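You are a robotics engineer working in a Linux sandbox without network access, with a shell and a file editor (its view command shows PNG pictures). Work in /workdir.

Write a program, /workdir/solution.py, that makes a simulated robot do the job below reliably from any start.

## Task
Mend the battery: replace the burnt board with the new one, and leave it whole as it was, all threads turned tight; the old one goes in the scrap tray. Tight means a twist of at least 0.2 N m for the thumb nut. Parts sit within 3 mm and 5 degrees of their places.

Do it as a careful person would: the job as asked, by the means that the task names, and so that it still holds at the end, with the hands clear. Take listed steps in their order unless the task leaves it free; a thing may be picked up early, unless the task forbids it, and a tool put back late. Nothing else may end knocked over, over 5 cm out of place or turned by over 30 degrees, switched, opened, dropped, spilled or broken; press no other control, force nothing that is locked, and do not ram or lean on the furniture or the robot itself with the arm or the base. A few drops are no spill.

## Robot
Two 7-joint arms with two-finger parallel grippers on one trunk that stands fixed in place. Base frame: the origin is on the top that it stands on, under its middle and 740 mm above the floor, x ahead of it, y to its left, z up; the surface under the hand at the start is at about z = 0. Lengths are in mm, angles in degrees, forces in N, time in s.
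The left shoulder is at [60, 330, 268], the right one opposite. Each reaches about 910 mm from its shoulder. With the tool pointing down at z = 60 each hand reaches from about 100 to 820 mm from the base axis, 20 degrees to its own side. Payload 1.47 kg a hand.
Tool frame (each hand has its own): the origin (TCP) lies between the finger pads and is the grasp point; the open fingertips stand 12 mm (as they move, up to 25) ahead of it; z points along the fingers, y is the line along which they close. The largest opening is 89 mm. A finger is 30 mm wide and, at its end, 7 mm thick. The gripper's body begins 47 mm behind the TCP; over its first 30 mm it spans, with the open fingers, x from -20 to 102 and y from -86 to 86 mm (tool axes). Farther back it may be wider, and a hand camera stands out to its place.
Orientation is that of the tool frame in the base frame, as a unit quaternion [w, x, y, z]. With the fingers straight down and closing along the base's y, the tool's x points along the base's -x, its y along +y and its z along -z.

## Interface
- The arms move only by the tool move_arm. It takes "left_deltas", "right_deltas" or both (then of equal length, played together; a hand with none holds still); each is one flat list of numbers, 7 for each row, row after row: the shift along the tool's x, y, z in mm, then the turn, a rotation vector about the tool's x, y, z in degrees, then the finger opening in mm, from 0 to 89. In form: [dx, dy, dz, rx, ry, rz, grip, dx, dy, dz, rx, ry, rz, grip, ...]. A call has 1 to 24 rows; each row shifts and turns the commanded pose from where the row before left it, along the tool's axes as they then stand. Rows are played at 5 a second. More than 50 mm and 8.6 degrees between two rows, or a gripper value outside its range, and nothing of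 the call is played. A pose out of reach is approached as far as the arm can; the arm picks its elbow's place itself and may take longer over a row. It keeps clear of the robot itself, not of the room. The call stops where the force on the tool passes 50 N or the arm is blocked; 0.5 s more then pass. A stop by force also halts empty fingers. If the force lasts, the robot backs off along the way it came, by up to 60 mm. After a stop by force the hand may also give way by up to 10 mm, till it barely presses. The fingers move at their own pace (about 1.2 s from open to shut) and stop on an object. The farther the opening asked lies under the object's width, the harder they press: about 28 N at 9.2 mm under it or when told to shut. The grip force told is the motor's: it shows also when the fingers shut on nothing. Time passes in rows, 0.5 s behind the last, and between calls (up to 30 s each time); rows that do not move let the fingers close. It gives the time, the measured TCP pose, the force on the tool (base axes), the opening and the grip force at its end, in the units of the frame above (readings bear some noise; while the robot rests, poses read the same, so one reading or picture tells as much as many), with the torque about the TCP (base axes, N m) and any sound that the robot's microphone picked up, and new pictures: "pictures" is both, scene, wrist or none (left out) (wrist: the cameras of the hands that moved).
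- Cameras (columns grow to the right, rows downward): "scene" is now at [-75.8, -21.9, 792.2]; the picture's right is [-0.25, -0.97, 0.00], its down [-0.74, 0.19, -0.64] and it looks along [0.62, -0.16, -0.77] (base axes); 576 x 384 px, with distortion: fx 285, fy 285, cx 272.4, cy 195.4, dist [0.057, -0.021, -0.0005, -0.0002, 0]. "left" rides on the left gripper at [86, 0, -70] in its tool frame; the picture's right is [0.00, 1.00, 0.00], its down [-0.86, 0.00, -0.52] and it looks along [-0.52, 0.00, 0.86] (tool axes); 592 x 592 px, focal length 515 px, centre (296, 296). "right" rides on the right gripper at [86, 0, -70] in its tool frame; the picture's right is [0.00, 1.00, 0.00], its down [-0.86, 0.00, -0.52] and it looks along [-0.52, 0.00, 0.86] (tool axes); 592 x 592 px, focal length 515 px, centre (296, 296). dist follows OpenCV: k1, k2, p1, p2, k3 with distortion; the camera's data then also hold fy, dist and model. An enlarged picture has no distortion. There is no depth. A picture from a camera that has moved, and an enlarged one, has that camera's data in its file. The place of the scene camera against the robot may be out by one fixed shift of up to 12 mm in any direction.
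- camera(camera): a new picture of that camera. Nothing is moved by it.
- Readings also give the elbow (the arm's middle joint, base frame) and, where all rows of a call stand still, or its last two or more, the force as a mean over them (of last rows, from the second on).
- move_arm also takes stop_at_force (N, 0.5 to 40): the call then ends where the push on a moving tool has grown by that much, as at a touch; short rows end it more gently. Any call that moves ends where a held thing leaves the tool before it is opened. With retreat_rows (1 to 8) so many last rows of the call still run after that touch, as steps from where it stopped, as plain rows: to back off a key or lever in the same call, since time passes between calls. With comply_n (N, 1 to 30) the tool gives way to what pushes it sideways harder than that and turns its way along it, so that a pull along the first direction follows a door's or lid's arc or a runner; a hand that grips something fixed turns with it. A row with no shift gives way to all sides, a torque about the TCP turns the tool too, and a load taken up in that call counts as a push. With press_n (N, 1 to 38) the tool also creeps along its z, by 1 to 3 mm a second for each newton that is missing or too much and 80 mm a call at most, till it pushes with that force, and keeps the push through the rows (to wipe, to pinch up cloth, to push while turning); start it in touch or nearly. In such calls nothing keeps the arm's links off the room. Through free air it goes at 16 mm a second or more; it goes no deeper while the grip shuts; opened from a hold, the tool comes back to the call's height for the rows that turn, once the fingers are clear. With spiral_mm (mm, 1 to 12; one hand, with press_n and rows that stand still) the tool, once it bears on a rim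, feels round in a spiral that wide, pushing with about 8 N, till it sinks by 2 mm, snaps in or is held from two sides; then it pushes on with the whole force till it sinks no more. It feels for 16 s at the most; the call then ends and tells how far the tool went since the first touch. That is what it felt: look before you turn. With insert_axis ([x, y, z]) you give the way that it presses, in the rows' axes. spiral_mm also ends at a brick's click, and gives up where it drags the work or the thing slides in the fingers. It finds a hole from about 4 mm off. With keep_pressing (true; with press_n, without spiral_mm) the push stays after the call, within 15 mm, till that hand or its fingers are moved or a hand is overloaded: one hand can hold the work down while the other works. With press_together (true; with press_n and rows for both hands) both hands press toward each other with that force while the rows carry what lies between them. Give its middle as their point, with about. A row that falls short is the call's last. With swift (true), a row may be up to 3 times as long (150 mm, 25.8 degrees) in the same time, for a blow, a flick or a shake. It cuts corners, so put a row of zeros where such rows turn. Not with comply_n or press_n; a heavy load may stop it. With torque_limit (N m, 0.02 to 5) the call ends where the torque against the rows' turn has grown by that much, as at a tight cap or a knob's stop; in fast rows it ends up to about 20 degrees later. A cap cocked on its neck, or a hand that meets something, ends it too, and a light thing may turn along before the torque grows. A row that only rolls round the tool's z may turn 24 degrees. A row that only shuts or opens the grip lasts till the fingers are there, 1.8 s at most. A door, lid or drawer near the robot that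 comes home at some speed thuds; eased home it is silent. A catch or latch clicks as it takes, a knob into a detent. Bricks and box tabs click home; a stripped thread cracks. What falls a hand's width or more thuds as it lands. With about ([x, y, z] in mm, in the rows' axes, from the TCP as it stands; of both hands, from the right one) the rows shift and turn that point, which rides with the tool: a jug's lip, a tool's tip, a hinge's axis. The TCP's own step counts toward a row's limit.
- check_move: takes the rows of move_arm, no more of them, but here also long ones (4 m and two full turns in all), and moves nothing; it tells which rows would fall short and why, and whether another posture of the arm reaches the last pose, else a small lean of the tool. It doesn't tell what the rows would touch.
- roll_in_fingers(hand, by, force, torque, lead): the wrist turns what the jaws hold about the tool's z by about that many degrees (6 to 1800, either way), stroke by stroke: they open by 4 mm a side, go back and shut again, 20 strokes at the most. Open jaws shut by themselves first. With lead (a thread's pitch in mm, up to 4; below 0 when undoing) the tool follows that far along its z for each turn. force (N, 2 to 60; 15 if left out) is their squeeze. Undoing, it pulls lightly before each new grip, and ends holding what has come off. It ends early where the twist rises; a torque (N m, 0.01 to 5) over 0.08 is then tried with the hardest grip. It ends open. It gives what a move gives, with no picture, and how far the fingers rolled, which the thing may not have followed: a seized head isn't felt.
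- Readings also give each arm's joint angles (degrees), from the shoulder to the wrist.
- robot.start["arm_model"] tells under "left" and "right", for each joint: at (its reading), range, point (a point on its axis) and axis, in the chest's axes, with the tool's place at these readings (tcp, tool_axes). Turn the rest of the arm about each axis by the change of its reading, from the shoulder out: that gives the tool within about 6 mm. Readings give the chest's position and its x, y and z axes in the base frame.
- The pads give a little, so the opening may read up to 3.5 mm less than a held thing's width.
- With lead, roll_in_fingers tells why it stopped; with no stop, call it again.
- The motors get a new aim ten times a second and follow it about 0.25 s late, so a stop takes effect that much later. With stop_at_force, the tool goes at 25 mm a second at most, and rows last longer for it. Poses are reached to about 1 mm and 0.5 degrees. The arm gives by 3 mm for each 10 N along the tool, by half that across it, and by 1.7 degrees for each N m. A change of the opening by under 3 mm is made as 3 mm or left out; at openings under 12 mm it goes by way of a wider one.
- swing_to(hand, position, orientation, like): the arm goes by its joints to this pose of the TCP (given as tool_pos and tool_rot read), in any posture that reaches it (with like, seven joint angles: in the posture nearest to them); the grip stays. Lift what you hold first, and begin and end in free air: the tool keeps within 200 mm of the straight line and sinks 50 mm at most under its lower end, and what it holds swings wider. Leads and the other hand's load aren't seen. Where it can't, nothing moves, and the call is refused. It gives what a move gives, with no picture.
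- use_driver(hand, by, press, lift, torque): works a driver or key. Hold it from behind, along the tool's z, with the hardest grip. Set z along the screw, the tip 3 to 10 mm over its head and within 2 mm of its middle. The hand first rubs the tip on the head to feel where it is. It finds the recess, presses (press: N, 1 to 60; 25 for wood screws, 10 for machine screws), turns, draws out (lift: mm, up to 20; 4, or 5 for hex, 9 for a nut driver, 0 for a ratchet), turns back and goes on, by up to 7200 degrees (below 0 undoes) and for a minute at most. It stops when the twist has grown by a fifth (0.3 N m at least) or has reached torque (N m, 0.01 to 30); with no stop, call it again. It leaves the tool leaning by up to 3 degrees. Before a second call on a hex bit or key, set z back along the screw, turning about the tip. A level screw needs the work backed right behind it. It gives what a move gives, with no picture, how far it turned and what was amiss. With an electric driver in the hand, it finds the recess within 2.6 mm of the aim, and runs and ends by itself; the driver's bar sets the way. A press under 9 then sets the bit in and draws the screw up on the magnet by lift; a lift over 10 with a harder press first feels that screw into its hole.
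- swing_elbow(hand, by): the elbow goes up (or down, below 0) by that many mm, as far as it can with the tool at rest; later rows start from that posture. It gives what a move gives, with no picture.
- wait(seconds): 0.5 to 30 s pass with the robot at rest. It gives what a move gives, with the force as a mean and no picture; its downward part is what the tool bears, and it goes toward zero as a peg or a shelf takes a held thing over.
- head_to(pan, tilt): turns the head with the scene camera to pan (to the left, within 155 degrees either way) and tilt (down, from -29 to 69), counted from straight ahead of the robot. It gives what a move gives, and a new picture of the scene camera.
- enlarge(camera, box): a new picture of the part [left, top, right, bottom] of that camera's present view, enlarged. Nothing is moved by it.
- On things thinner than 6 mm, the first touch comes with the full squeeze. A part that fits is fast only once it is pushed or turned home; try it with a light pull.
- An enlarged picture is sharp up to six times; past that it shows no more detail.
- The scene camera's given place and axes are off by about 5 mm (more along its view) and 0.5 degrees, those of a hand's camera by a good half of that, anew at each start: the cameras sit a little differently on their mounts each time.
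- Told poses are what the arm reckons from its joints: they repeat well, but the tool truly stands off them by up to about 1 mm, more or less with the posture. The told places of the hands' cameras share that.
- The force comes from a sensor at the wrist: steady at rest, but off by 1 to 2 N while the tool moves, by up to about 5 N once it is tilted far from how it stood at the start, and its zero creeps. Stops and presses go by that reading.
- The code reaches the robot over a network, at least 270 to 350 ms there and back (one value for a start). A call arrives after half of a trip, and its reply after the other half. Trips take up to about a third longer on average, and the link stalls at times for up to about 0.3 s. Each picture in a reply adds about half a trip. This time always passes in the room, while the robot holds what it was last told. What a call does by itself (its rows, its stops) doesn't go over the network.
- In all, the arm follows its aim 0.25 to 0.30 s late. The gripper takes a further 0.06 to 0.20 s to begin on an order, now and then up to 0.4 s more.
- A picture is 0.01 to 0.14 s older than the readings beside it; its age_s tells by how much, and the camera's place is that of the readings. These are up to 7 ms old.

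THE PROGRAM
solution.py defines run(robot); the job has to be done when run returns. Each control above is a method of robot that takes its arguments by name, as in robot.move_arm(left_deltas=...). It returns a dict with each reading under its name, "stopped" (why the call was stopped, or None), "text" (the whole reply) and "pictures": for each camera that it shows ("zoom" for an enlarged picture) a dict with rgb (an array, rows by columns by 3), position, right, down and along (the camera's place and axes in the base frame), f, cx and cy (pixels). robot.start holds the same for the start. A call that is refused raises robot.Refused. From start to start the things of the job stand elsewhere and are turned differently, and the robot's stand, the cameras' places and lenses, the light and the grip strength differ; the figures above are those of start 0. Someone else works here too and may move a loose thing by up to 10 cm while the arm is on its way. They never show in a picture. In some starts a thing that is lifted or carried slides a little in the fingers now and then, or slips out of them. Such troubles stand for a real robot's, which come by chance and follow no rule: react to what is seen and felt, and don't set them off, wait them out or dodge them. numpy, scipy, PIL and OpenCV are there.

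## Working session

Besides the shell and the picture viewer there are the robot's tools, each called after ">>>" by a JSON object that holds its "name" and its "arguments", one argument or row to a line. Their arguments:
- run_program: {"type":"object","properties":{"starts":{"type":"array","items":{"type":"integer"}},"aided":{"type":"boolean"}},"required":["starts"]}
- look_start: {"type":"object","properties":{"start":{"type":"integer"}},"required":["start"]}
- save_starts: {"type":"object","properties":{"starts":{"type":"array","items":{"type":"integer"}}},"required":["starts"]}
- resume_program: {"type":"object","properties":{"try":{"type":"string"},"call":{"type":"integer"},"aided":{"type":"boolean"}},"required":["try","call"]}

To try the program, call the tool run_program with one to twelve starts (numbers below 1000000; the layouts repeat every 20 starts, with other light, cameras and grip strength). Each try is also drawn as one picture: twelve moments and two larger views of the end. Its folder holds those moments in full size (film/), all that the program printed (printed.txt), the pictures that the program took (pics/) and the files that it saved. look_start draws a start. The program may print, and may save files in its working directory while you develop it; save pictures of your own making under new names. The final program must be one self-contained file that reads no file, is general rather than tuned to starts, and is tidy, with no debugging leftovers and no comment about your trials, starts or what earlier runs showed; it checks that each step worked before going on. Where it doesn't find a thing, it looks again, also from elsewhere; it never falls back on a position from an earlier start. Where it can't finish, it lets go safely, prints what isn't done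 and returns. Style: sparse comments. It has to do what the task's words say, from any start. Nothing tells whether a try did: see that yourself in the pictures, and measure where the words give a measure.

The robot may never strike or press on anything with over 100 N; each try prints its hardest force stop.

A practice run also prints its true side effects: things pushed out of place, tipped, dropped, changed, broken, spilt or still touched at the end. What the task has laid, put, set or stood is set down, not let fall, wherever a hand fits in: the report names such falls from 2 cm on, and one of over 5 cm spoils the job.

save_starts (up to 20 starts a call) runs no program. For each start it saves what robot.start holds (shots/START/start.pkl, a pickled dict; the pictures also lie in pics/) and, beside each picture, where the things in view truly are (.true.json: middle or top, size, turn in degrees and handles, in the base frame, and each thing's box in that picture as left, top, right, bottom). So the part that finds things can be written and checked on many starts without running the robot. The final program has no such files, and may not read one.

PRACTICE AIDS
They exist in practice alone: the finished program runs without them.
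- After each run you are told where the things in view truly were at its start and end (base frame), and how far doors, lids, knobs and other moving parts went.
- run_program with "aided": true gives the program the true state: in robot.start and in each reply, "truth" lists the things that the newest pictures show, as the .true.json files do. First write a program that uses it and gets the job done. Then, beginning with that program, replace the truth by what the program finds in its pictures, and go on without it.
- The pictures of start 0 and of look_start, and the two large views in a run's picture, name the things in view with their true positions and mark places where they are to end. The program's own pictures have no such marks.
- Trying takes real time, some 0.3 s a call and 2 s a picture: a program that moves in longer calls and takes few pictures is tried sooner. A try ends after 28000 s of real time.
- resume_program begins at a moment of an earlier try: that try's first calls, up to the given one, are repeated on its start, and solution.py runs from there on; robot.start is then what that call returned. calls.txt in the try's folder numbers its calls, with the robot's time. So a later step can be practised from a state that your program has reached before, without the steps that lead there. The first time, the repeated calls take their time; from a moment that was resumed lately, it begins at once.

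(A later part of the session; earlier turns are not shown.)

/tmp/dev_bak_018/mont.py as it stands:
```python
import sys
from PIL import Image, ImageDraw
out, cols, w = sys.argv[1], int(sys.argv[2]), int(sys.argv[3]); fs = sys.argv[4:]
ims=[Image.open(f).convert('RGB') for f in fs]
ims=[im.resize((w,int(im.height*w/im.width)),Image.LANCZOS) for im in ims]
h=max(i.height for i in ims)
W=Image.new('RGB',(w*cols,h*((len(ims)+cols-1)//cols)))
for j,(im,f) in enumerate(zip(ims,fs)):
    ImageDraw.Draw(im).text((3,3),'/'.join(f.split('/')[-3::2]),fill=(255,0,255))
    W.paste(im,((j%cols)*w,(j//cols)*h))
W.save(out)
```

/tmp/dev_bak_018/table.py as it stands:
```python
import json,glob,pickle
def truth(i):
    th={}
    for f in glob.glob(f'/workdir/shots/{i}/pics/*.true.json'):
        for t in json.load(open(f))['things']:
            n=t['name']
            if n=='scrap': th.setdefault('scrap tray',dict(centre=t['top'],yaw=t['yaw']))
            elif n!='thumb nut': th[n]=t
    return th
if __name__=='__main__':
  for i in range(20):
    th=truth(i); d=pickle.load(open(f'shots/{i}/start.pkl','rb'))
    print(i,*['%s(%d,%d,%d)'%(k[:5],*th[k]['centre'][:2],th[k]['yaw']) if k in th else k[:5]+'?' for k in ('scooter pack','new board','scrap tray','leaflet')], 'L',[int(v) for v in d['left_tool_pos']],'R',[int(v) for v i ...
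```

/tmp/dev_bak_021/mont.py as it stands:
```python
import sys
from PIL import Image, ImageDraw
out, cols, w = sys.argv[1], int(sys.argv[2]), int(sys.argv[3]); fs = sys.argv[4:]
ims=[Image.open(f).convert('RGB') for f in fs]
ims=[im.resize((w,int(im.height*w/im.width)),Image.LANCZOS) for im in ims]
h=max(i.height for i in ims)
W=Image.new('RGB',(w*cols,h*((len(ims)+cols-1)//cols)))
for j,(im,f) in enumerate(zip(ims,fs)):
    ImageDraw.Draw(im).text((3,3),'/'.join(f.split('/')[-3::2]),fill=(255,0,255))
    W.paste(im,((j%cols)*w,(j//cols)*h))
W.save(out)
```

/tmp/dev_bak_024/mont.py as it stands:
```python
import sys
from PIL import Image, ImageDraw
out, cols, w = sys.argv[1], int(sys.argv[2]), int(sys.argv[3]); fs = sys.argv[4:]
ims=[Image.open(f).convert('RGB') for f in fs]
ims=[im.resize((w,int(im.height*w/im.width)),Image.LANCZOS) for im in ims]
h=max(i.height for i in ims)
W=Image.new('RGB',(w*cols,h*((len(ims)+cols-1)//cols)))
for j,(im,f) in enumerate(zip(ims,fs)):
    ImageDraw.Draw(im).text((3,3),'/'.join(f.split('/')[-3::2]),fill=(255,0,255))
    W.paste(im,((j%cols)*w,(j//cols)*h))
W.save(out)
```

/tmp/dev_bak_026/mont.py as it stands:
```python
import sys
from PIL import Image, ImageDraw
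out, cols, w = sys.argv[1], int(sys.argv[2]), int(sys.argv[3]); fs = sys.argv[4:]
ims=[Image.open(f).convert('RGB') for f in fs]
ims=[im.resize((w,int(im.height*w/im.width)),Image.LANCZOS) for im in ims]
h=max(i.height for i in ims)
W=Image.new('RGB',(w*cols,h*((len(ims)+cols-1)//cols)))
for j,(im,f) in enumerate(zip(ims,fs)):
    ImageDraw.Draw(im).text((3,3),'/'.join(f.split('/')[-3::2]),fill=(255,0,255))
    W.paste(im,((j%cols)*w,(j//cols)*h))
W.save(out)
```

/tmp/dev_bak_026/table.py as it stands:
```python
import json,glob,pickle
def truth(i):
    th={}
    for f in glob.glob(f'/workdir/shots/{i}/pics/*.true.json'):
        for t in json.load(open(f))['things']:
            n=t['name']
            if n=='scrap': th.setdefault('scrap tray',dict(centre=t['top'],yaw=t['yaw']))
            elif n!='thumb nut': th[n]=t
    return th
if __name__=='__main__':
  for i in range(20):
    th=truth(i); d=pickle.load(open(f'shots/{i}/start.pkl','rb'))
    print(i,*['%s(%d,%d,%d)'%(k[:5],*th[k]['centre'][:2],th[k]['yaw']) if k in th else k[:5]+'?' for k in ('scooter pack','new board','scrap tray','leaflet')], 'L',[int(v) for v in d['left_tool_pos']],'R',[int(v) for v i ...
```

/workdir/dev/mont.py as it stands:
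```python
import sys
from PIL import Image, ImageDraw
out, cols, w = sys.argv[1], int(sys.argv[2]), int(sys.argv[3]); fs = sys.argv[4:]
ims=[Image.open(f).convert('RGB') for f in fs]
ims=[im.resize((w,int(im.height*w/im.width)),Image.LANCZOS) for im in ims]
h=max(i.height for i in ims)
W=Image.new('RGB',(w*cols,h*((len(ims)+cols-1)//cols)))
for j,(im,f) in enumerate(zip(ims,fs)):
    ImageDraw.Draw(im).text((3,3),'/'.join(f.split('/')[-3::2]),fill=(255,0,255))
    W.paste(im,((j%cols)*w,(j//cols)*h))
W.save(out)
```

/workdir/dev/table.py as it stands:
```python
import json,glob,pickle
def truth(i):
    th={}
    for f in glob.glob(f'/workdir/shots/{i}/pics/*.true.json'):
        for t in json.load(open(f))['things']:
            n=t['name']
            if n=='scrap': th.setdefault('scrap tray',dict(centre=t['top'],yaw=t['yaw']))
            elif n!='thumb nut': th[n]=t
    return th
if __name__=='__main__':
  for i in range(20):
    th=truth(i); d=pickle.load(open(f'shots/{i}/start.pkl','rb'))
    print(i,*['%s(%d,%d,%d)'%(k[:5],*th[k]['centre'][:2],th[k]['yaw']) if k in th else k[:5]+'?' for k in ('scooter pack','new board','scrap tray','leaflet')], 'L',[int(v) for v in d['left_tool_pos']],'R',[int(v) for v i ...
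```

```bash
cd /workdir && awk '/^#(19[0-9]|2[0-4][0-9]) /{p=1} /^#245 /{p=0} p' runs/027_start116/log.txt | grep -v "^   sight\|check . ok" | sed 's/ q\[[^]]*\]//' | cut -c1-190 | sed -n 8,110p
```

```text
      T (burntb,[570,-40,58],0,0)
   seen burnt board 0.97 (570.0 -39.9 50.4|-0.0 0.0) 0
#195 move_ R  t434 n2 g25.0 p[552.5,-39.8,115.4] yaw0.1 tilt25.0 F[0.2,0.2,-0.3] Mz-0.02 gap25.3/0 
#196 move_ R  t435 n2 g25.0 p[550.7,-40.1,115.9] yaw0.1 tilt25.0 F[0.2,0.4,-0.4] Mz-0.03 gap25.3/0 
#197 move_ R {'stop_at_force': 8} t438 n10 g25.0 p[565.6,-39.8,83.3] yaw0.1 tilt25.0 F[0.1,0.4,-0.5] Mz-0.03 gap25.3/0 
#198 move_ R  t439 n1 g6.0 p[565.5,-39.9,83.3] yaw0.1 tilt25.0 F[0.1,0.5,-0.5] Mz-0.03 gap18.1/28 
#199 move_ R {'stop_at_force': 12} t441 n5 g6.0 p[565.5,-40.1,102.9] yaw0.1 tilt25.0 F[-0.2,0.3,-1.0] Mz-0.04 gap18.1/28 
      T (burntb,[570,-40,78],0,0)
#200 move_ R  t442 n2 g6.0 p[565.5,-39.7,138.4] yaw0.1 tilt25.0 F[0.2,0.4,-0.9] Mz-0.03 gap18.1/28 
      T (burntb,[570,-39,113],0,0)
#201 swing R {'by': 300} t444 n0 g p[565.6,-39.8,138.2] yaw0.1 tilt25.0 F[0.3,0.6,-0.9] Mz-0.06 gap18.1/28 right hand out of reach, approached as far as the arm can: row 1
      T (burntb,[570,-40,113],0,0)
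#203 move_ R  t447 n8 g6.0 p[757.7,-101.4,99.7] yaw-19.5 tilt25.0 F[0.1,0.8,-0.9] Mz-0.05 gap18.1/28 
      T (burntb,[762,-103,74],-19,0)
#204 move_ R {'pictures': 'wrist'} t448 n1 g6.0 p[757.5,-101.0,100.2] yaw-19.5 tilt25.0 F[0.1,0.7,-0.7] Mz-0.06 gap18.1/28 
      T (burntb,[762,-102,75],-19,0)
   in hand burnt board [0.27 0.47 0.21] [-0.27 -0.31  0.06] 1.00 1 (761.7 -102.1 67.9|-19.6 0.5)
   seen scrap tray 0.83 (801.1 -105.0 0.7|159.2 0.0) 0
#205 move_ R  t449 n3 g6.0 p[798.2,-104.6,66.7] yaw-21.0 tilt24.8 F[0.0,0.5,-0.9] Mz-0.04 gap18.1/28 
      T (burntb,[802,-106,41],-21,0)
#206 move_ R  t451 n2 g6.0 p[797.2,-103.6,67.3] yaw-21.0 tilt24.9 F[0.0,0.5,-1.0] Mz-0.04 gap18.1/28 
      T (burntb,[801,-105,42],-21,0)
#207 move_ R  t452 n2 g6.0 p[797.1,-104.4,67.1] yaw-21.2 tilt24.6 F[0.0,0.5,-0.8] Mz-0.04 gap18.1/28 
      T (burntb,[801,-105,41],-21,1)
#208 move_ R {'stop_at_force': 4} t454 n22 g6.0 p[797.1,-104.2,63.3] yaw-21.2 tilt24.5 F[-0.3,0.8,0.3] Mz-0.05 gap18.1/28 stopped in row 6 (right hand): TOUCH
      T (burntb,[801,-105,38],-21,1)
   put burnt board [0. 0. 0.] height 26.26
#209 move_ R  t455 n2 g6.0 p[798.3,-104.2,66.8] yaw-21.0 tilt24.8 F[0.0,0.4,-0.8] Mz-0.02 gap18.1/28 
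      T (burntb,[803,-105,41],-21,0)
#210 move_ R {'pictures': 'wrist'} t456 n1 g6.0 p[798.2,-104.1,66.7] yaw-21.0 tilt24.8 F[0.0,0.3,-1.0] Mz-0.03 gap18.1/28 
      T (burntb,[802,-105,41],-21,0)
   in hand burnt board [ 0.11 -0.08 -0.29] [ 0.11  0.05 -0.07] 1.00 1 (802.3 -105.2 34.1|-21.0 0.1)
#211 move_ R  t458 n2 g6.0 p[798.2,-104.0,67.7] yaw-21.0 tilt24.8 F[0.0,0.3,-1.0] Mz-0.03 gap18.1/28 
      T (burntb,[802,-105,42],-21,0)
#212 move_ R  t459 n2 g6.0 p[796.5,-104.2,67.2] yaw-20.6 tilt24.7 F[-0.1,0.5,-0.7] Mz-0.04 gap18.1/28 
      T (burntb,[801,-105,42],-20,0)
#213 move_ R  t460 n2 g6.0 p[797.5,-104.0,66.8] yaw-21.0 tilt24.8 F[0.1,0.5,-1.0] Mz-0.05 gap18.1/28 
      T (burntb,[802,-105,41],-21,0)
#214 move_ R  t462 n2 g6.0 p[796.5,-104.2,68.0] yaw-21.0 tilt24.8 F[0.0,0.4,-0.8] Mz-0.04 gap18.1/28 
      T (burntb,[801,-105,43],-21,0)
#215 move_ R {'stop_at_force': 4} t464 n22 g6.0 p[796.5,-104.0,63.4] yaw-21.0 tilt24.8 F[-0.4,0.4,0.4] Mz-0.04 gap18.1/28 stopped in row 7 (right hand): TOUCH
      T (burntb,[801,-105,38],-21,0)
   put burnt board [0. 0. 0.] height 26.09
#216 move_ R  t465 n2 g6.0 p[798.1,-104.1,67.4] yaw-21.0 tilt24.8 F[0.3,0.6,-0.9] Mz-0.06 gap18.1/28 
      T (burntb,[802,-105,42],-21,0)
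#217 move_ R {'pictures': 'wrist'} t466 n1 g6.0 p[798.1,-104.2,67.3] yaw-21.0 tilt24.8 F[0.3,0.6,-0.9] Mz-0.06 gap18.1/28 
   in hand burnt board [-0.13 -0.05  0.22] [ 0.06  0.12 -0.02] 1.00 1 (802.1 -105.3 34.9|-21.0 0.1)
#218 move_ R  t468 n2 g6.0 p[798.5,-103.8,106.8] yaw-21.0 tilt24.8 F[0.1,0.7,-0.9] Mz-0.06 gap18.1/28 
      T (burntb,[803,-105,82],-21,0)
#220 move_ R  t474 n24 g6.0 p[338.4,-169.2,123.7] yaw120.0 tilt24.8 F[0.2,0.5,-1.0] Mz0.02 gap18.1/27 
      T (burntb,[336,-165,99],120,0)
#221 move_ R  t476 n2 g6.0 p[338.3,-169.0,96.3] yaw120.0 tilt24.8 F[-0.1,0.2,-0.8] Mz-0.02 gap18.1/28 
      T (burntb,[336,-165,71],120,0)
#222 move_ R {'pictures': 'wrist'} t477 n1 g6.0 p[338.3,-169.0,96.5] yaw120.0 tilt24.8 F[0.0,0.4,-0.9] Mz-0.01 gap18.1/28 
   in hand burnt board [ 1.16  0.18 -0.16] [ 0.18  0.11 -0.04] 1.00 1 (335.1 -164.7 63.9|120.0 0.3)
#223 move_ R  t478 n3 g6.0 p[323.4,-145.2,47.9] yaw120.0 tilt24.8 F[0.4,0.4,-1.1] Mz0.02 gap18.1/28 
      T (burntb,[321,-141,23],120,0)
#224 move_ R  t480 n2 g6.0 p[323.2,-144.1,48.0] yaw120.2 tilt25.0 F[0.3,0.3,-1.0] Mz0.02 gap18.1/28 
      T (burntb,[321,-140,23],120,0)
#225 move_ R  t481 n2 g6.0 p[323.3,-144.1,48.0] yaw120.2 tilt25.0 F[0.2,0.3,-1.0] Mz0.01 gap18.1/28 
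#226 move_ R  t482 n2 g6.0 p[323.6,-145.1,46.8] yaw120.2 tilt25.0 F[0.4,0.9,-1.0] Mz0.02 gap18.1/28 
      T (burntb,[321,-141,22],120,0)
#227 move_ R {'stop_at_force': 4} t485 n12 g6.0 p[323.7,-144.9,33.3] yaw120.2 tilt25.0 F[0.4,0.4,-0.2] Mz0.01 gap18.1/28 stopped in row 12 (right hand): TOUCH
      T (burntb,[321,-140,8],120,0)
   put burnt board [0. 0. 0.] height 0.73
#228 move_ R  t487 n1 g25.0 p[323.6,-144.8,33.3] yaw120.2 tilt25.0 F[0.2,0.4,-0.6] Mz0.01 gap24.9/0 
#229 move_ R  t488 n3 g25.0 p[337.9,-170.1,97.0] yaw120.2 tilt25.0 F[0.2,0.6,-0.7] Mz0.01 gap24.9/0 
#230 move_ R  t490 n1 g60.0 p[338.0,-170.1,96.8] yaw120.2 tilt25.0 F[0.3,0.4,-0.7] Mz0.00 gap60.0/0 
#231 move_ R {'pictures': 'wrist'} t491 n1 g60.0 p[338.0,-170.1,96.8] yaw120.2 tilt25.0 F[0.3,0.4,-0.7] Mz0.00 gap60.0/0 
   seen burnt board 0.93 (320.7 -140.1 0.5|120.2 0.0) 0
   way burnt board right 2.9 grip 180/25 (801.1 -105.0 4.7|159.2 0.0) rolls 113 46 stretch 276 620 z 150
#232 swing R {'by': 300} t494 n0 g p[338.1,-170.2,96.5] yaw120.2 tilt25.0 F[0.1,0.5,-0.6] Mz0.01 gap60.0/0 
#234 move_ R  t500 n24 g60.0 p[310.5,-118.8,96.7] yaw-31.7 tilt18.4 F[0.3,0.6,-0.3] Mz-0.03 gap60.0/0 
#235 move_ R  t502 n6 g60.0 p[305.0,-110.2,96.4] yaw-59.7 tilt25.2 F[0.4,0.4,-0.2] Mz-0.05 gap60.0/0 
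#236 move_ R {'pictures': 'wrist'} t503 n1 g60.0 p[305.0,-110.3,96.4] yaw-59.7 tilt25.2 F[0.3,0.5,-0.3] Mz-0.05 gap60.0/0 
   seen burnt board 1.00 (320.8 -140.1 0.3|120.2 0.0) 0
#237 move_ R  t505 n2 g25.0 p[312.4,-123.4,65.7] yaw-59.7 tilt25.1 F[0.2,0.7,-0.2] Mz-0.05 gap24.9/0 
#238 move_ R  t506 n2 g25.0 p[311.2,-123.7,64.8] yaw-59.7 tilt25.1 F[0.1,0.5,-0.1] Mz-0.04 gap24.9/0 
#239 move_ R  t507 n2 g25.0 p[311.0,-122.9,65.8] yaw-60.1 tilt24.8 F[0.2,0.7,-0.5] Mz-0.05 gap24.9/0 
#240 move_ R  t508 n2 g25.0 p[311.0,-123.7,65.7] yaw-59.9 tilt25.3 F[0.2,0.7,-0.2] Mz-0.06 gap24.9/0 
#241 move_ R {'stop_at_force': 8} t511 n10 g25.0 p[318.2,-136.8,32.6] yaw-59.9 tilt25.3 F[0.3,0.5,-0.3] Mz-0.04 gap24.9/0 
#242 move_ R  t513 n1 g6.0 p[318.3,-136.7,32.8] yaw-59.7 tilt25.1 F[0.3,0.4,0.1] Mz-0.04 gap18.1/28 
      T (burntb,[321,-141,8],120,0)
#243 move_ R {'stop_at_force': 12} t515 n5 g6.0 p[318.4,-137.1,53.0] yaw-59.7 tilt25.1 F[0.4,0.3,-0.9] Mz-0.05 gap18.1/28 
      T (burntb,[321,-141,28],120,0)
#244 move_ R  t516 n2 g6.0 p[318.1,-137.3,87.8] yaw-59.5 tilt25.1 F[0.3,0.6,-0.7] Mz-0.06 gap18.1/28 
      T (burntb,[320,-141,63],120,0)
#246 move_ R  t521 n19 g6.0 p[770.9,-93.2,99.5] yaw-21.1 tilt25.0 F[0.2,0.5,-0.9] Mz-0.04 gap18.1/28 
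      T (burntb,[775,-94,75],159,0)
#247 move_ R {'pictures': 'wrist'} t522 n1 g6.0 p[770.8,-93.2,99.6] yaw-21.1 tilt24.9 F[0.2,0.4,-0.9] Mz-0.04 gap18.1/28 
   in hand burnt board [0.09 0.59 0.29] [-0.3  -0.22  0.13] 0.97 1 (774.8 -94.1 67.3|159.0 0.3)
   seen scrap tray 0.91 (813.6 -109.9 0.2|159.2 0.0) 0
#248 move_ R  t524 n3 g6.0 p[810.4,-109.5,65.1] yaw-21.1 tilt24.9 F[0.1,0.6,-0.9] Mz-0.06 gap18.1/28 
      T (burntb,[815,-111,40],159,0)
#249 move_ R  t525 n2 g6.0 p[810.0,-109.2,67.7] yaw-21.2 tilt24.7 F[0.3,0.6,-0.7] Mz-0.06 gap18.1/28 
      T (burntb,[814,-110,43],159,1)
#250 move_ R  t526 n2 g6.0 p[810.0,-109.4,65.8] yaw-21.2 tilt24.7 F[0.0,0.6,-0.8] Mz-0.05 gap18.1/28 
      T (burntb,[814,-110,41],159,1)
#251 move_ R  t528 n2 g6.0 p[809.4,-108.8,66.2] yaw-21.1 tilt24.9 F[0.2,0.6,-0.5] Mz-0.05 gap18.1/28 
      T (burntb,[814,-110,41],159,0)
#252 move_ R {'stop_at_force': 4} t533 n22 g6.0 p[810.7,-109.0,37.0] yaw-21.1 tilt25.0 F[0.3,0.5,0.4] Mz-0.04 gap18.1/28 stopped in row 22 (right hand): TOUCH
      T (burntb,[815,-110,12],159,0)
   put burnt board [0. 0. 0.] height 0.58
```

```bash
cd /workdir && grep -h "tray" runs/027_start116/log.txt | cut -c1-200; python3 dev/table.py | sed -n '1p;17,18p' | cut -c1-250; ls runs/027_start116/pics | grep png | tr '\n' ' '; cat dev/vt.py
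```

```text
   spot scrap tray 0.88 (788.0 -112.0 0.0|160.4 0.0)
== put the burnt board in the scrap tray
   sight scrap tray 0 (800.5 -107.0 0.0|163.0 0.0) (801.1 -105.0 0.7|159.2 0.0) 0.86 0.53
   sight scrap tray 0 (800.5 -107.0 0.0|163.0 0.0) (801.2 -105.1 0.7|159.2 0.1) 0.86 0.53
   seen scrap tray 0.83 (801.1 -105.0 0.7|159.2 0.0) 0
   sight scrap tray 0 (813.6 -110.0 0.0|157.9 0.0) (813.6 -109.9 0.2|159.2 0.0) 0.91 0.67
   sight scrap tray 0 (813.6 -110.0 0.0|157.9 0.0) (813.7 -109.9 0.2|159.2 0.0) 0.91 0.67
   seen scrap tray 0.91 (813.6 -109.9 0.2|159.2 0.0) 0
   sight scrap tray 0 (828.6 -114.9 0.0|160.4 0.0) (832.0 -116.9 0.0|159.2 0.0) 1.00 0.57
   sight scrap tray 0 (828.6 -114.9 0.0|160.4 0.0) (832.0 -116.8 0.0|159.2 0.2) 1.00 0.57
   seen scrap tray 1.00 (832.0 -116.9 0.0|159.2 0.0) 0
   sight scrap tray 0 (834.5 -116.9 0.0|160.4 0.0) (831.7 -116.8 0.1|159.2 0.0) 0.98 0.69
   sight scrap tray 0 (834.5 -116.9 0.0|160.4 0.0) (831.7 -116.7 0.1|159.2 0.0) 0.98 0.69
   seen scrap tray 0.98 (831.7 -116.8 0.1|159.2 0.0) 0
   sight scrap tray 0 (831.7 -121.8 0.0|168.1 0.0) (832.0 -117.1 0.0|159.2 0.0) 0.98 0.70
   sight scrap tray 0 (831.7 -121.8 0.0|168.1 0.0) (832.0 -117.1 0.0|159.2 0.0) 0.98 0.70
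   seen scrap tray 0.98 (832.0 -117.1 0.0|159.2 0.0) 0
0 scoot(540,-40,0) new b(386,-210,16) scrap(873,-109,27) leafl(661,206,-16) L [383, 75, 374] R [340, -193, 338] -141 -138
16 scoot(540,-40,0) new b(467,-246,-161) scrap(832,-117,-21) leafl(682,213,-21) L [373, 119, 359] R [323, -220, 371] -144 -137
17 scoot(260,-140,-90) new b(204,217,25) scrap? leafl(453,-125,-96) L [462, -17, 286] R [421, -482, 278] -137 144
000_left.png 000_right.png 000_scene.png 001_scene.png 003_scene.png 008_right.png 011_right.png 015_right.png 019_right.png 023_right.png 027_right.png 057_right.png 067_right.png 071_right.png 099_right.png 103_right.png 115_right.png 119_right.png 131_right.png 136_right.png 148_right.png 151_right.png 163_right.png 173_right.png 177_right.png 188_right.png 201_right.png 205_right.png 217_right.png 227_right.png 231_right.png 242_right.png 248_right.png 256_right.png 261_right.png 271_right.png 276_right.png 288_right.png 298_right.png 301_right.png 310_right.png 318_right.png 321_right.png 324_right.png 337_right.png 344_right.png 347_right.png 360_right.png 363_right.png 372_right.png 380_right.png 383_right.png 394_right.png 397_right.png 450_right.png 462_right.png 464_right.png 514_right.png """offline helpers"""
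import sys,json,glob,pickle,os,time
os.chdir('/workdir'); sys.path.insert(0,'dev')
for f in ('a_geom','b_arm','c_view','d_shapes'):
    if os.path.exists(f'dev/{f}.py'): exec(compile(open(f'dev/{f}.py').read(),f,'exec'))
from table import truth
np.set_printoptions(precision=2,suppress=True,linewidth=200)
CAM=pose((86,0,-70)); CAM[:3,:3]=Rotation.from_matrix(np.array([[0,1,0],[-.8565,0,-.516],[-.516,0,.8565]]).T).as_matrix()
class FakeArm:
    def __init__(s): s.mount=np.eye(4); s.gap=89; s.tool=np.eye(4)
def load(f,gap=89,arm=None):
    c=json.load(open(f+'.json')); c['rgb']=cv2.imread(f+'.png')[...,::-1]
    if 'scene' in f: return View(c)
    arm=arm or FakeArm(); arm.gap=gap
    v=View(c,arm); v.tool=v.told@inv(CAM); return v
def classes(v):
    o=np.zeros_like(v.rgb)
    for k,c in dict(green=(0,160,0),yellow=(255,255,0),blue=(0,0,255),red=(255,0,0),grey=(170,170,170)).items(): o+=v.layers[k][...,None]*c
    return np.clip(o,0,255).astype('u1')
def sheet(ims,cols,w,out='tmp/a.png'):
    ims=[cv2.resize(np.uint8(i),(w,int(w*i.shape[0]/i.shape[1])),interpolation=cv2.INTER_AREA) for i in ims]
    h=max(i.shape[0] for i in ims); ims=[np.pad(i,((0,h-i.shape[0]),(0,0),(0,0))) for i in ims]
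    while len(ims)%cols: ims.append(ims[0]*0)
    cv2.imwrite(out,np.vstack([np.hstack(ims[j:j+cols]) for j in range(0,len(ims),cols)])[...,::-1])
def show(T): return '(%.2f %.2f %.2f | yaw %.2f tilt %.2f)'%(*T[:3,3],yaw_of(T),tilt_of(T))
def draw(v,shape,T,k=1,reach=3):
    o=cv2.resize(np.uint8(v.rgb),None,fx=k,fy=k,interpolation=cv2.INTER_CUBIC)
    for rim in shape.rims:
        for p in v.project(apply(T,rim.points)): cv2.circle(o,tuple(np.int32((p+.5)*k)),0,(0,255,255),-1)
        P,f,a,n=edge_points(v,T,rim,reach)
        for p,m in zip(f,((v.project(apply(T,P))-f)*a).sum(1)): cv2.circle(o,tuple(np.int32((p+.5)*k)),1,(255,0,255) if abs(m)<1 else (255,0,0),-1)
    return o
def resid(views,shape,T):
    for rim in shape.rims:
        out=[]
        for v in views:
            P,f,a,n=edge_points(v,T,rim,3); m=-((v.project(apply(T,P))-f)*a).sum(1)
            out.append('%3d/%3d %5.2f±%.2f'%(len(m),n,np.median(m),np.std(m)) if len(m) else '      -           ')
        print('  %-10s'%rim.layer,*out)
def sides(views,rim,T,reach=5):
    """edge offsets in mm, by outward normal"""
    for v in views:
        P,f,a,n=edge_points(v,T,rim,reach)
        if not len(P): continue
        idx=[np.argmin(norm(rim.points[:,:2]-p[:2])) for p in P]; N=rim.normals[idx]
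        p0=v.project(apply(T,P)); k=((v.project(apply(T,P+.1*N))-p0)*a).sum(1)/.1; d=((f-p0)*a).sum(1)/k
        print('   ',*['%s %5.2f(%2d)'%(nm,np.median(d[N@e>.7]),(N@e>.7).sum()) if (N@e>.7).sum()>2 else nm+'    -     ' for nm,e in (('-x',-X),('+x',X),('-y',-Y),('+y',Y))])
```

```bash
cd /workdir && cat dev/c_view.py dev/d_shapes.py
```

```text
# ---------------------------------------------------------------- pictures

def ramp(value, low, high):
    return np.clip((value - low) / (high - low), 0, 1)


class View:
    """One picture with its camera, its colour classes and what the fingers hide."""

    def __init__(self, picture, arm=None):
        self.told = pose(picture["position"])
        self.told[:3, :3] = Rotation.from_matrix(
            np.column_stack([picture[k] for k in ("right", "down", "along")])).as_matrix()
        self.arm = arm
        if arm:
            self.tool, self.gap = arm.tool, arm.gap
        self.focal = np.array([picture["f"], picture.get("fy", picture["f"])])
        self.middle = np.array([picture["cx"], picture["cy"]]) - 0.5
        self.dist = picture.get("dist", np.zeros(5))
        self.rgb = cv2.GaussianBlur(np.float32(picture["rgb"]), (0, 0), 0.6)
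        self.layers = self.classify()
        self.layers["covered"] = np.zeros(self.rgb.shape[:2], np.float32)
        self.layers["roof"] = np.full(self.rgb.shape[:2], -1000, np.float32)

    def classify(self):
        r, g, b = np.moveaxis(self.rgb, 2, 0) + 4
        top, low = np.maximum(np.maximum(r, g), b), np.minimum(np.minimum(r, g), b)
        green = ramp((g - np.maximum(r, (r + 3 * b) / 4)) / top, 0.08, 0.16) * ramp(top, 30, 45)
        level = np.median(g[green > 0.9]) if (green > 0.9).mean() > 0.03 else 115.0
        plain = 1 - ramp((top - low) / top, 0.2, 0.32)
        return {
            "green": green,
            "yellow": ramp((np.minimum(r, g) - b) / top, 0.12, 0.25) * ramp(g / r, 0.55, 0.65) * ramp(r / g, 0.85, 0.95),
            "blue": ramp((b - g) / top, 0.06, 0.16) * ramp((b - r) / top, 0.1, 0.2),
            "red": ramp((r - g) / top, 0.3, 0.45) * ramp((b - g) / top, -0.16, -0.1),
            "grey": plain * ramp(g / level, 0.8, 1.0),
            "light": g / level,
            "warm": cv2.morphologyEx(((r + g) / 2 - b) / level, cv2.MORPH_CLOSE, np.ones((5, 5))),
            "bluish": (b - g) / level,
            "reddish": (r - g) / level,
            "slate": -(abs(r - g) + g / 2) / level,
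        }

    @property
    def camera(self):
        return self.told @ self.arm.mount if self.arm else self.told

    def project(self, points):
        p = apply(inv(self.camera), points)
        xy = p[..., :2] / np.maximum(p[..., 2:], 1.0)
        rr = np.minimum((xy ** 2).sum(-1, keepdims=True), 2.0)
        return xy * (1 + self.dist[0] * rr + self.dist[1] * rr ** 2) * self.focal + self.middle

    def shadow(self, points, margin):
        """The pixels that the body spanned by the points takes up, with a margin that may be below 0."""
        mask = np.zeros_like(self.layers["covered"])
        ahead = apply(inv(self.camera), points)[:, 2] > 10
        if ahead.any():
            outline = cv2.convexHull(np.int32(self.project(points[ahead]).clip(-9999, 9999)))
            cv2.fillConvexPoly(mask, outline, 1.0)
            cv2.polylines(mask, [outline], True, float(margin > 0), 2 * abs(margin))
        return mask

    def changed(self, **layers):
        view = copy.copy(self)
        view.layers = dict(self.layers, **layers)
        return view

    def behind(self, points):
        return self.changed(covered=np.maximum(self.layers["covered"], self.shadow(points, 4)))

    def under(self, roof, opening):
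        """This view without what lies beneath a level roof, unless it shows through the opening."""
        hides = self.shadow(roof, 4) > self.shadow(opening, -4)
        return self.changed(roof=np.where(hides, roof[0, 2] - 4, self.layers["roof"]))

    def without_label(self, corners):
        """This view with a yellow label dulled, but not what lies on it."""
        inside = (self.shadow(corners, 6) > 0) & (self.layers["yellow"] > 0.1)
        if inside.sum() < 20:
            return self
        paper = np.uint8(inside & (norm(self.rgb - np.median(self.rgb[inside], axis=0)) < 45))
        rest = 1 - cv2.dilate(cv2.morphologyEx(paper, cv2.MORPH_CLOSE, np.ones((9, 9))), np.ones((2, 2)))
        return self.changed(yellow=self.layers["yellow"] * rest, warm=self.layers["warm"] * rest)

    def in_sight(self, points, margin=2):
        pixels = self.project(points)
        seen = (pixels >= margin).all(-1) & (pixels <= np.array(self.rgb.shape[1::-1]) - 1 - margin).all(-1)
        seen &= (self.read("covered", pixels) < 0.5) & (self.read("roof", pixels) < points[..., 2])
        if self.arm:
            eye = apply(inv(self.tool), self.camera[:3, 3])
            ray = apply(inv(self.tool), points) - eye
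            ahead, across = np.maximum(ray[..., 2], 1e-3), np.maximum(-ray[..., 0], 1e-3)
            enters = (eye[0] - FINGER_HALF - 3) / across
            leaves = np.minimum(np.minimum((eye[0] + FINGER_HALF + 3) / across, (TIP + 1 - eye[2]) / ahead), 1)
            between = abs(eye[1] + leaves * ray[..., 1]) < self.gap / 2 - 2
            beside = abs(eye[1] + enters * ray[..., 1]) > self.gap / 2 + 17 - 0.3 * (eye[2] + enters * ahead)
            seen &= (leaves < enters) | between | beside
        return seen

    def read(self, layer, pixels):
        if layer.startswith("not "):
            return 1 - self.read(layer[4:], pixels)
        return ndimage.map_coordinates(self.layers[layer], [pixels[..., 1], pixels[..., 0]], order=1, mode="nearest")


# ---------------------------------------------------------------- shapes

# A patch is a level set of points that should show one colour. A rim is an edge across which a
# layer of the picture falls; where its side wall is in view it is sought `drop` lower, or not at all.
# Bumps are parts that stand up and may hide a rim.
Patch = namedtuple("Patch", "colour weight points")
Rim = namedtuple("Rim", "layer drop points normals")
Shape = namedtuple("Shape", "symmetry patches rims bumps", defaults=[()])


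def patch(colour, weight, xs, ys, z):
    return Patch(colour, weight, lattice(xs, ys, [z]))


def rectangle(x, y, length, width, z, step=4.0):
    points, normals = [], []
    for normal, along, out, span in ((X, Y, length, width), (Y, X, width, length)):
        for sign, t in itertools.product((-1, 1), np.linspace(-0.45, 0.45, max(2, int(span / step)))):
            points.append((x, y, z) + sign * normal * out / 2 + along * span * t)
            normals.append(sign * normal)
    return np.array(points), np.array(normals)


def circle(x, y, radius, z, count, hole=False):
    angles = np.arange(count) * 2 * np.pi / count
    spokes = np.column_stack([np.cos(angles), np.sin(angles), np.zeros(count)])
    return (x, y, z) + radius * spokes, -spokes if hole else spokes


def arch(x, radius, side):
    """The upper edge of a disc on a nut that stands on its rim."""
    angles = np.radians(np.linspace(-50, 50, int(1.4 * radius)))
    points = np.outer(np.sin(angles), Y) * radius + np.outer(np.cos(angles), Z) * radius + (x, 0, 12.7)
    return points, np.tile(side * X, (len(angles), 1))


def border(colour, weight, length, width, z, step):
    return Patch(colour, weight, rectangle(0, 0, length, width, z, step)[0])


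def turned(shape, T):
    """The rims and bumps of a shape, turned by T."""
    rims = [rim._replace(points=apply(T, rim.points), normals=apply(T, rim.normals)) for rim in shape.rims]
    return Shape(0, [], rims, [apply(T, bump) for bump in shape.bumps])


def shifted(rims, offset):
    return [rim._replace(points=rim.points + offset) for rim in rims]


PACK_TOP, HATCH_TOP, STUD_TOP, BOARD_SEAT, TRAY_FLOOR = 68.0, 72.0, 80.0, 50.0, 4.0
BAY_X, STUDS_X = 30.0, (-40.0, 100.0)
PACK_ROOF = lattice((-130, 130), (-45, 45), [PACK_TOP])
BAY_MOUTH = lattice((BAY_X - 51, BAY_X + 51), (-29, 29), [PACK_TOP])
LABEL = lattice((-123.6, -64.8), (-25.3, 25.3), [PACK_TOP])
LEAFLET_SLOPE = np.tan(np.radians(30))

NUT = Shape(0, [
    Patch("yellow", 2, circle(0, 0, 8.5, 15, 12)[0]),
    Patch("not yellow", 1, circle(0, 0, 24, 8, 16)[0]),
], [
    Rim("warm", None, *circle(0, 0, 12.3, 15, 48)),
    Rim("light", 0, *circle(0, 0, 3.2, 15, 24, hole=True)),
])
HELD_NUT = NUT._replace(rims=[Rim("warm", 0, *circle(0, 0, 12.0, 15, 48)), NUT.rims[1]])
UPTURNED_NUT = NUT._replace(rims=[Rim("warm", None, *circle(0, 0, 12.3, 10.8, 48)), NUT.rims[1]])
STANDING_NUT = Shape(360, [
    patch("yellow", 1, (-3, 0, 3), (-3, 3), 25),
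    patch("yellow", 1, (-3, 3), (-9, 9), 21.5),
    patch("yellow", 1, [7.7], (-3, 0, 3), 19.5),
    patch("not yellow", 1, [-8], (-3, 0, 3), 21),
    patch("not yellow", 1, (-8.5, 8.5), (-10, 10), 20),
    NUT.patches[1],
], [Rim("warm", 0, *arch(x, radius, np.sign(x))) for x, radius in ((-5.3, 12.5), (5.3, 12.5), (9.7, 7.2))]
   + [Rim("warm", 0, lattice(range(-4, 5, 2), [13.2 * side], [15]), np.tile(side * Y, (5, 1))) for side in (-1, 1)])
HATCH = Shape(180, [
    border("grey", 2, 160, 66, 4, 12),
    patch("grey", 1, (-50, -40, 40, 50), (-18, 0, 18), 4),
    border("not grey", 3, 180, 85, 2, 12),
], [
    Rim("light", None, *rectangle(0, 0, 170.3, 76.3, 4)),
    Rim("light", 0, *circle(-70, 0, 3.9, 4, 16, hole=True)),
    Rim("light", 0, *circle(70, 0, 3.9, 4, 16, hole=True)),
])
BOARD = Shape(360, [
    border("blue", 2, 86, 44, 2, 10),
    patch("yellow", 1, (38, 42), (7, 13, 19), 8),
    border("not blue", 2, 112, 68, 0, 10),
], [
    Rim("bluish", 2, *rectangle(0, 0, 96, 52, 2, 2.5)),
    Rim("bluish", 0, *circle(-40, 16, 2.6, 2, 10, hole=True)),
    Rim("bluish", 0, *circle(40, -8, 2.6, 2, 10, hole=True)),
], [lattice((-15, 15), (-9, 9), (2, 16)), lattice((35, 45), (3, 25), (2, 9))])
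NEW_BOARD = BOARD._replace(patches=BOARD.patches + [
    patch("grey", 0.7, (-10, 0, 10), (-5.2, -1.7, 1.7, 5.2), 16), border("not red", 0.7, 124, 80, 0, 20)])
BURNT_BOARD = BOARD._replace(patches=BOARD.patches + [patch("not grey", 0.7, (-10, 0, 10), (-5.2, 1.7, 5.2), 16)])
TRAY = Shape(180, [
    border("red", 2, 146, 96, 28, 12),
    border("not red", 1, 182, 132, 15, 12),
], [
    Rim("reddish", None, *rectangle(0, 0, 160, 110, 29)),
])
PACK = Shape(360, [], [
    Rim("warm", 0, *rectangle(-94.2, 0, 58.8, 50.6, PACK_TOP, 2.5)),
    Rim("slate", None, *rectangle(0, 0, 259.8, 89.8, PACK_TOP)),
])
CLOSED_PACK = Shape(360, [
    patch("yellow", 2, (-113, -93, -73), (-17, 0, 17), PACK_TOP),
    patch("not yellow", 1, (-113, -93, -73), (-37, 37), PACK_TOP),
    patch("yellow", 1, np.add.outer(STUDS_X, (-6, 6)).ravel(), (-6, 6), 87),
    patch("grey", 2, np.arange(-15, 80, 15), (-28, -18, 18, 28), HATCH_TOP),
    border("green", 2, 380, 220, 0, 30),
], PACK.rims + shifted(HATCH.rims[:1], (BAY_X, 0, PACK_TOP))
   + [rim for x in STUDS_X for rim in shifted(NUT.rims, (x, 0, HATCH_TOP))])
OPEN_PACK = Shape(360, [], PACK.rims + [Rim("warm", 0, *rectangle(BAY_X + 54, 0, 6.4, 40.3, PACK_TOP, 2.0))])
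LEAFLET = Shape(360, [
    patch("green", 3, np.arange(-200, 201, 25), (-108, -125), 0),
    patch("green", 2, (-240, -222, 222, 240), (-105, -90, -70), 0),
    patch("grey", 2, np.arange(-200, 201, 25), [-96 + 12 * LEAFLET_SLOPE], 12),
    patch("not green", 1, np.arange(-195, 196, 65), [-96 + 45 * LEAFLET_SLOPE], 45),
    patch("not green", 2, np.arange(-195, 196, 65), [-96 + 245 * LEAFLET_SLOPE], 245),
    patch("yellow", 1, (-175, -168, -38, -30), [-96 + 76 * LEAFLET_SLOPE], 76),
    patch("yellow", 0.5, (87, 97), [-96 + 58 * LEAFLET_SLOPE], 58),
], [])


# ---------------------------------------------------------------- finding and measuring

def evidence(views, colour, points):
    """+1 where the points show this colour, -1 where they don't, 0 where no view has them."""
    seen = [view.in_sight(points) for view in views]
    votes = np.array([(2 * view.read(colour, view.project(points)) - 1) * s for view, s in zip(views, seen)])
    mean = votes.sum(0) / np.maximum(np.sum(seen, axis=0), 1)
    mat = {"green": 1, "not green": -1}.get(colour, 0)
    return np.where((mat * votes).max(0) > 0.8, mat, mean)  # mat that one view shows may be hidden in the others


def likeness(shape, views, T):
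    return np.average([evidence(views, p.colour, apply(T, p.points)).mean() for p in shape.patches],
                      weights=[p.weight for p in shape.patches])


def search(shape, views, centre, radius, z=0.0, step=4.0, within=None, yaws=None):
    """The most likely level pose at height z around centre, and its likeness from -1 to 1."""
    pad = int(max(norm(p.points[:, :2]).max() for p in shape.patches) / step) + 2
    inner = 2 * int(radius / step) + 1
    axis = (np.arange(inner + 2 * pad) - pad - inner // 2) * step
    grid = np.stack(np.meshgrid(centre[0] + axis, centre[1] + axis, [z], indexing="ij"), -1)[:, :, 0]
    maps = [np.float32(evidence(views, p.colour, grid + Z * p.points[0, 2]) * p.weight / len(p.points))
            for p in shape.patches]
    barred = 0 if within is None else 100 * ~within(grid[pad:-pad, pad:-pad])
    best, turn = (-np.inf, None), min(10.0, np.degrees(2.0 / pad))
    for yaw in np.arange(*(yaws or (0, max(shape.symmetry, 1))), turn):
        total = np.zeros((inner, inner), np.float32)
        for votes, p in zip(maps, shape.patches):
            for i, j, _ in np.rint(apply(flat(0, 0, 0, yaw), p.points) / step).astype(int) + pad:
                total += votes[i:i + inner, j:j + inner]
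        total = cv2.GaussianBlur(total, (0, 0), 0.7) - barred
        i, j = np.unravel_index(total.argmax(), total.shape)
        if total[i, j] > best[0]:
            best = total[i, j], flat(*grid[i + pad, j + pad], yaw)
    return best[1], likeness(shape, views, best[1])


def edge_points(view, T, rim, reach):
    """Rim points, the pixels where they are seen, the direction across the edge, and how many were due."""
    facing = ((apply(inv(T), view.camera[:3, 3]) - rim.points) * rim.normals).sum(1) > 0
    points = rim.points - np.outer(facing, Z) * (rim.drop or 0)
    due = view.in_sight(apply(T, points), reach + 2) & view.in_sight(apply(T, points + 1.5 * rim.normals))
    if rim.drop is None:
        due &= ~facing
    points, normals = points[due], rim.normals[due]
    pixels = view.project(apply(T, points))
    across = unit(view.project(apply(T, points + 0.1 * np.cross(Z, normals))) - pixels)[:, ::-1] * (1, -1)
    across *= np.sign(((view.project(apply(T, points + 0.1 * normals)) - pixels) * across).sum(1))[:, None]
    offsets = np.arange(-reach - 2, reach + 2.1, 0.5)
    profile = view.read(rim.layer, pixels[:, None] + offsets[:, None] * across[:, None])
    fall, offsets = profile[:, :-4] - profile[:, 4:], offsets[2:-2]
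    peak = (fall * (1 - 0.4 * (offsets / (reach + 1)) ** 2))[:, 2:-2].argmax(1) + 2
    near = peak[:, None] + np.arange(-2, 3)
    top = np.take_along_axis(fall, near, 1)
    weights = np.maximum(top - top.min(1, keepdims=True), 1e-6)
    found = pixels + across * ((weights * offsets[near]).sum(1) / weights.sum(1))[:, None]
    clear = (top[:, 2] > 0.08) & (top[:, 2] >= top[:, [0, 4]].max(1))
    return points[clear], found[clear], across[clear], len(points)


def fit(shape, views, start, play, reaches=(12, 7, 4, 3), mount_play=None):
    """Refine a pose on the edges. Returns it with the share of edge points that agree.

    play is how far the pose may be off: mm along and degrees about its x, y, z.
    With mount_play the mounting of the views' hand camera is refined as well.
    """
    scale = np.array([*play, *(mount_play or ())], float)
    arm = views[0].arm
    mount = arm and arm.mount

    def placed(x):
        change = x * scale
        if mount_play:
            arm.mount = mount @ pose(change[6:9], change[9:])
        return start @ pose(change[:3], change[3:6])

    def misses(x):
        T = placed(x)
        return np.concatenate([((view.project(apply(T, points)) - found) * across).sum(1)
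                               for view, points, found, across in matches])

    def cost(x):
        miss = misses(x)
        return np.concatenate([np.sign(miss) * np.sqrt(np.log1p((miss / width) ** 2)), x])

    x = np.zeros(len(scale))
    for reach in reaches:
        matches, due, width = [], 0, reach / 4
        T = placed(x)
        for view in views:
            for bump in shape.bumps:
                view = view.behind(apply(T, bump))
            points, found, across, counts = zip(*[edge_points(view, T, rim, reach) for rim in shape.rims])
            matches.append((view, np.vstack(points), np.vstack(found), np.vstack(across)))
            due += sum(counts)
        x = least_squares(cost, x, max_nfev=12).x
    return placed(x), (abs(misses(x)) < 1.5).sum() / max(due, 20)
```

```bash
cd /workdir && python3 dev/mont.py tmp/a.png 2 560 runs/027_start116/pics/{261,271,310,318}_right.png; grep -n "pictures" runs/027_start116/log.txt | sed -n 26,36p | cut -c1-120
```

```text
384:#194 move_ R {'pictures': 'wrist'} t432 n1 g60.0 p[537.6,-39.5,146.1] yaw0.1 tilt25.1 q[158,-22,-120,120,-57,39,76] 
402:#204 move_ R {'pictures': 'wrist'} t448 n1 g6.0 p[757.5,-101.0,100.2] yaw-19.5 tilt25.0 q[173,-59,-131,70,-69,59,74]
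419:#210 move_ R {'pictures': 'wrist'} t456 n1 g6.0 p[798.2,-104.1,66.7] yaw-21.0 tilt24.8 q[175,-77,-113,52,-89,69,69] 
435:#217 move_ R {'pictures': 'wrist'} t466 n1 g6.0 p[798.1,-104.2,67.3] yaw-21.0 tilt24.8 q[175,-77,-113,52,-89,69,69] 
444:#222 move_ R {'pictures': 'wrist'} t477 n1 g6.0 p[338.3,-169.0,96.5] yaw120.0 tilt24.8 q[100,-96,-82,148,-67,84,-51]
459:#231 move_ R {'pictures': 'wrist'} t491 n1 g60.0 p[338.0,-170.1,96.8] yaw120.2 tilt25.0 q[98,-93,-83,148,-65,80,-53]
468:#236 move_ R {'pictures': 'wrist'} t503 n1 g60.0 p[305.0,-110.3,96.4] yaw-59.7 tilt25.2 q[37,-5,17,147,-26,52,133] F
486:#247 move_ R {'pictures': 'wrist'} t522 n1 g6.0 p[770.8,-93.2,99.6] yaw-21.1 tilt24.9 q[19,52,5,66,-29,45,60] F[0.2,
506:#256 move_ R {'pictures': 'wrist'} t539 n1 g60.0 p[782.5,-99.2,100.5] yaw-20.5 tilt25.0 q[18,54,4,62,-27,46,57] F[0.
516:#259 move_ R {'pictures': 'wrist'} t542 n1 g60.0 p[773.6,-94.9,93.7] yaw-20.8 tilt34.7 q[25,50,-3,74,-37,35,71] F[0.
531:#268 move_ R {'pictures': 'wrist'} t556 n1 g6.0 p[791.1,-101.7,93.7] yaw-21.0 tilt34.9 q[24,53,-3,69,-35,36,68] F[0.
```

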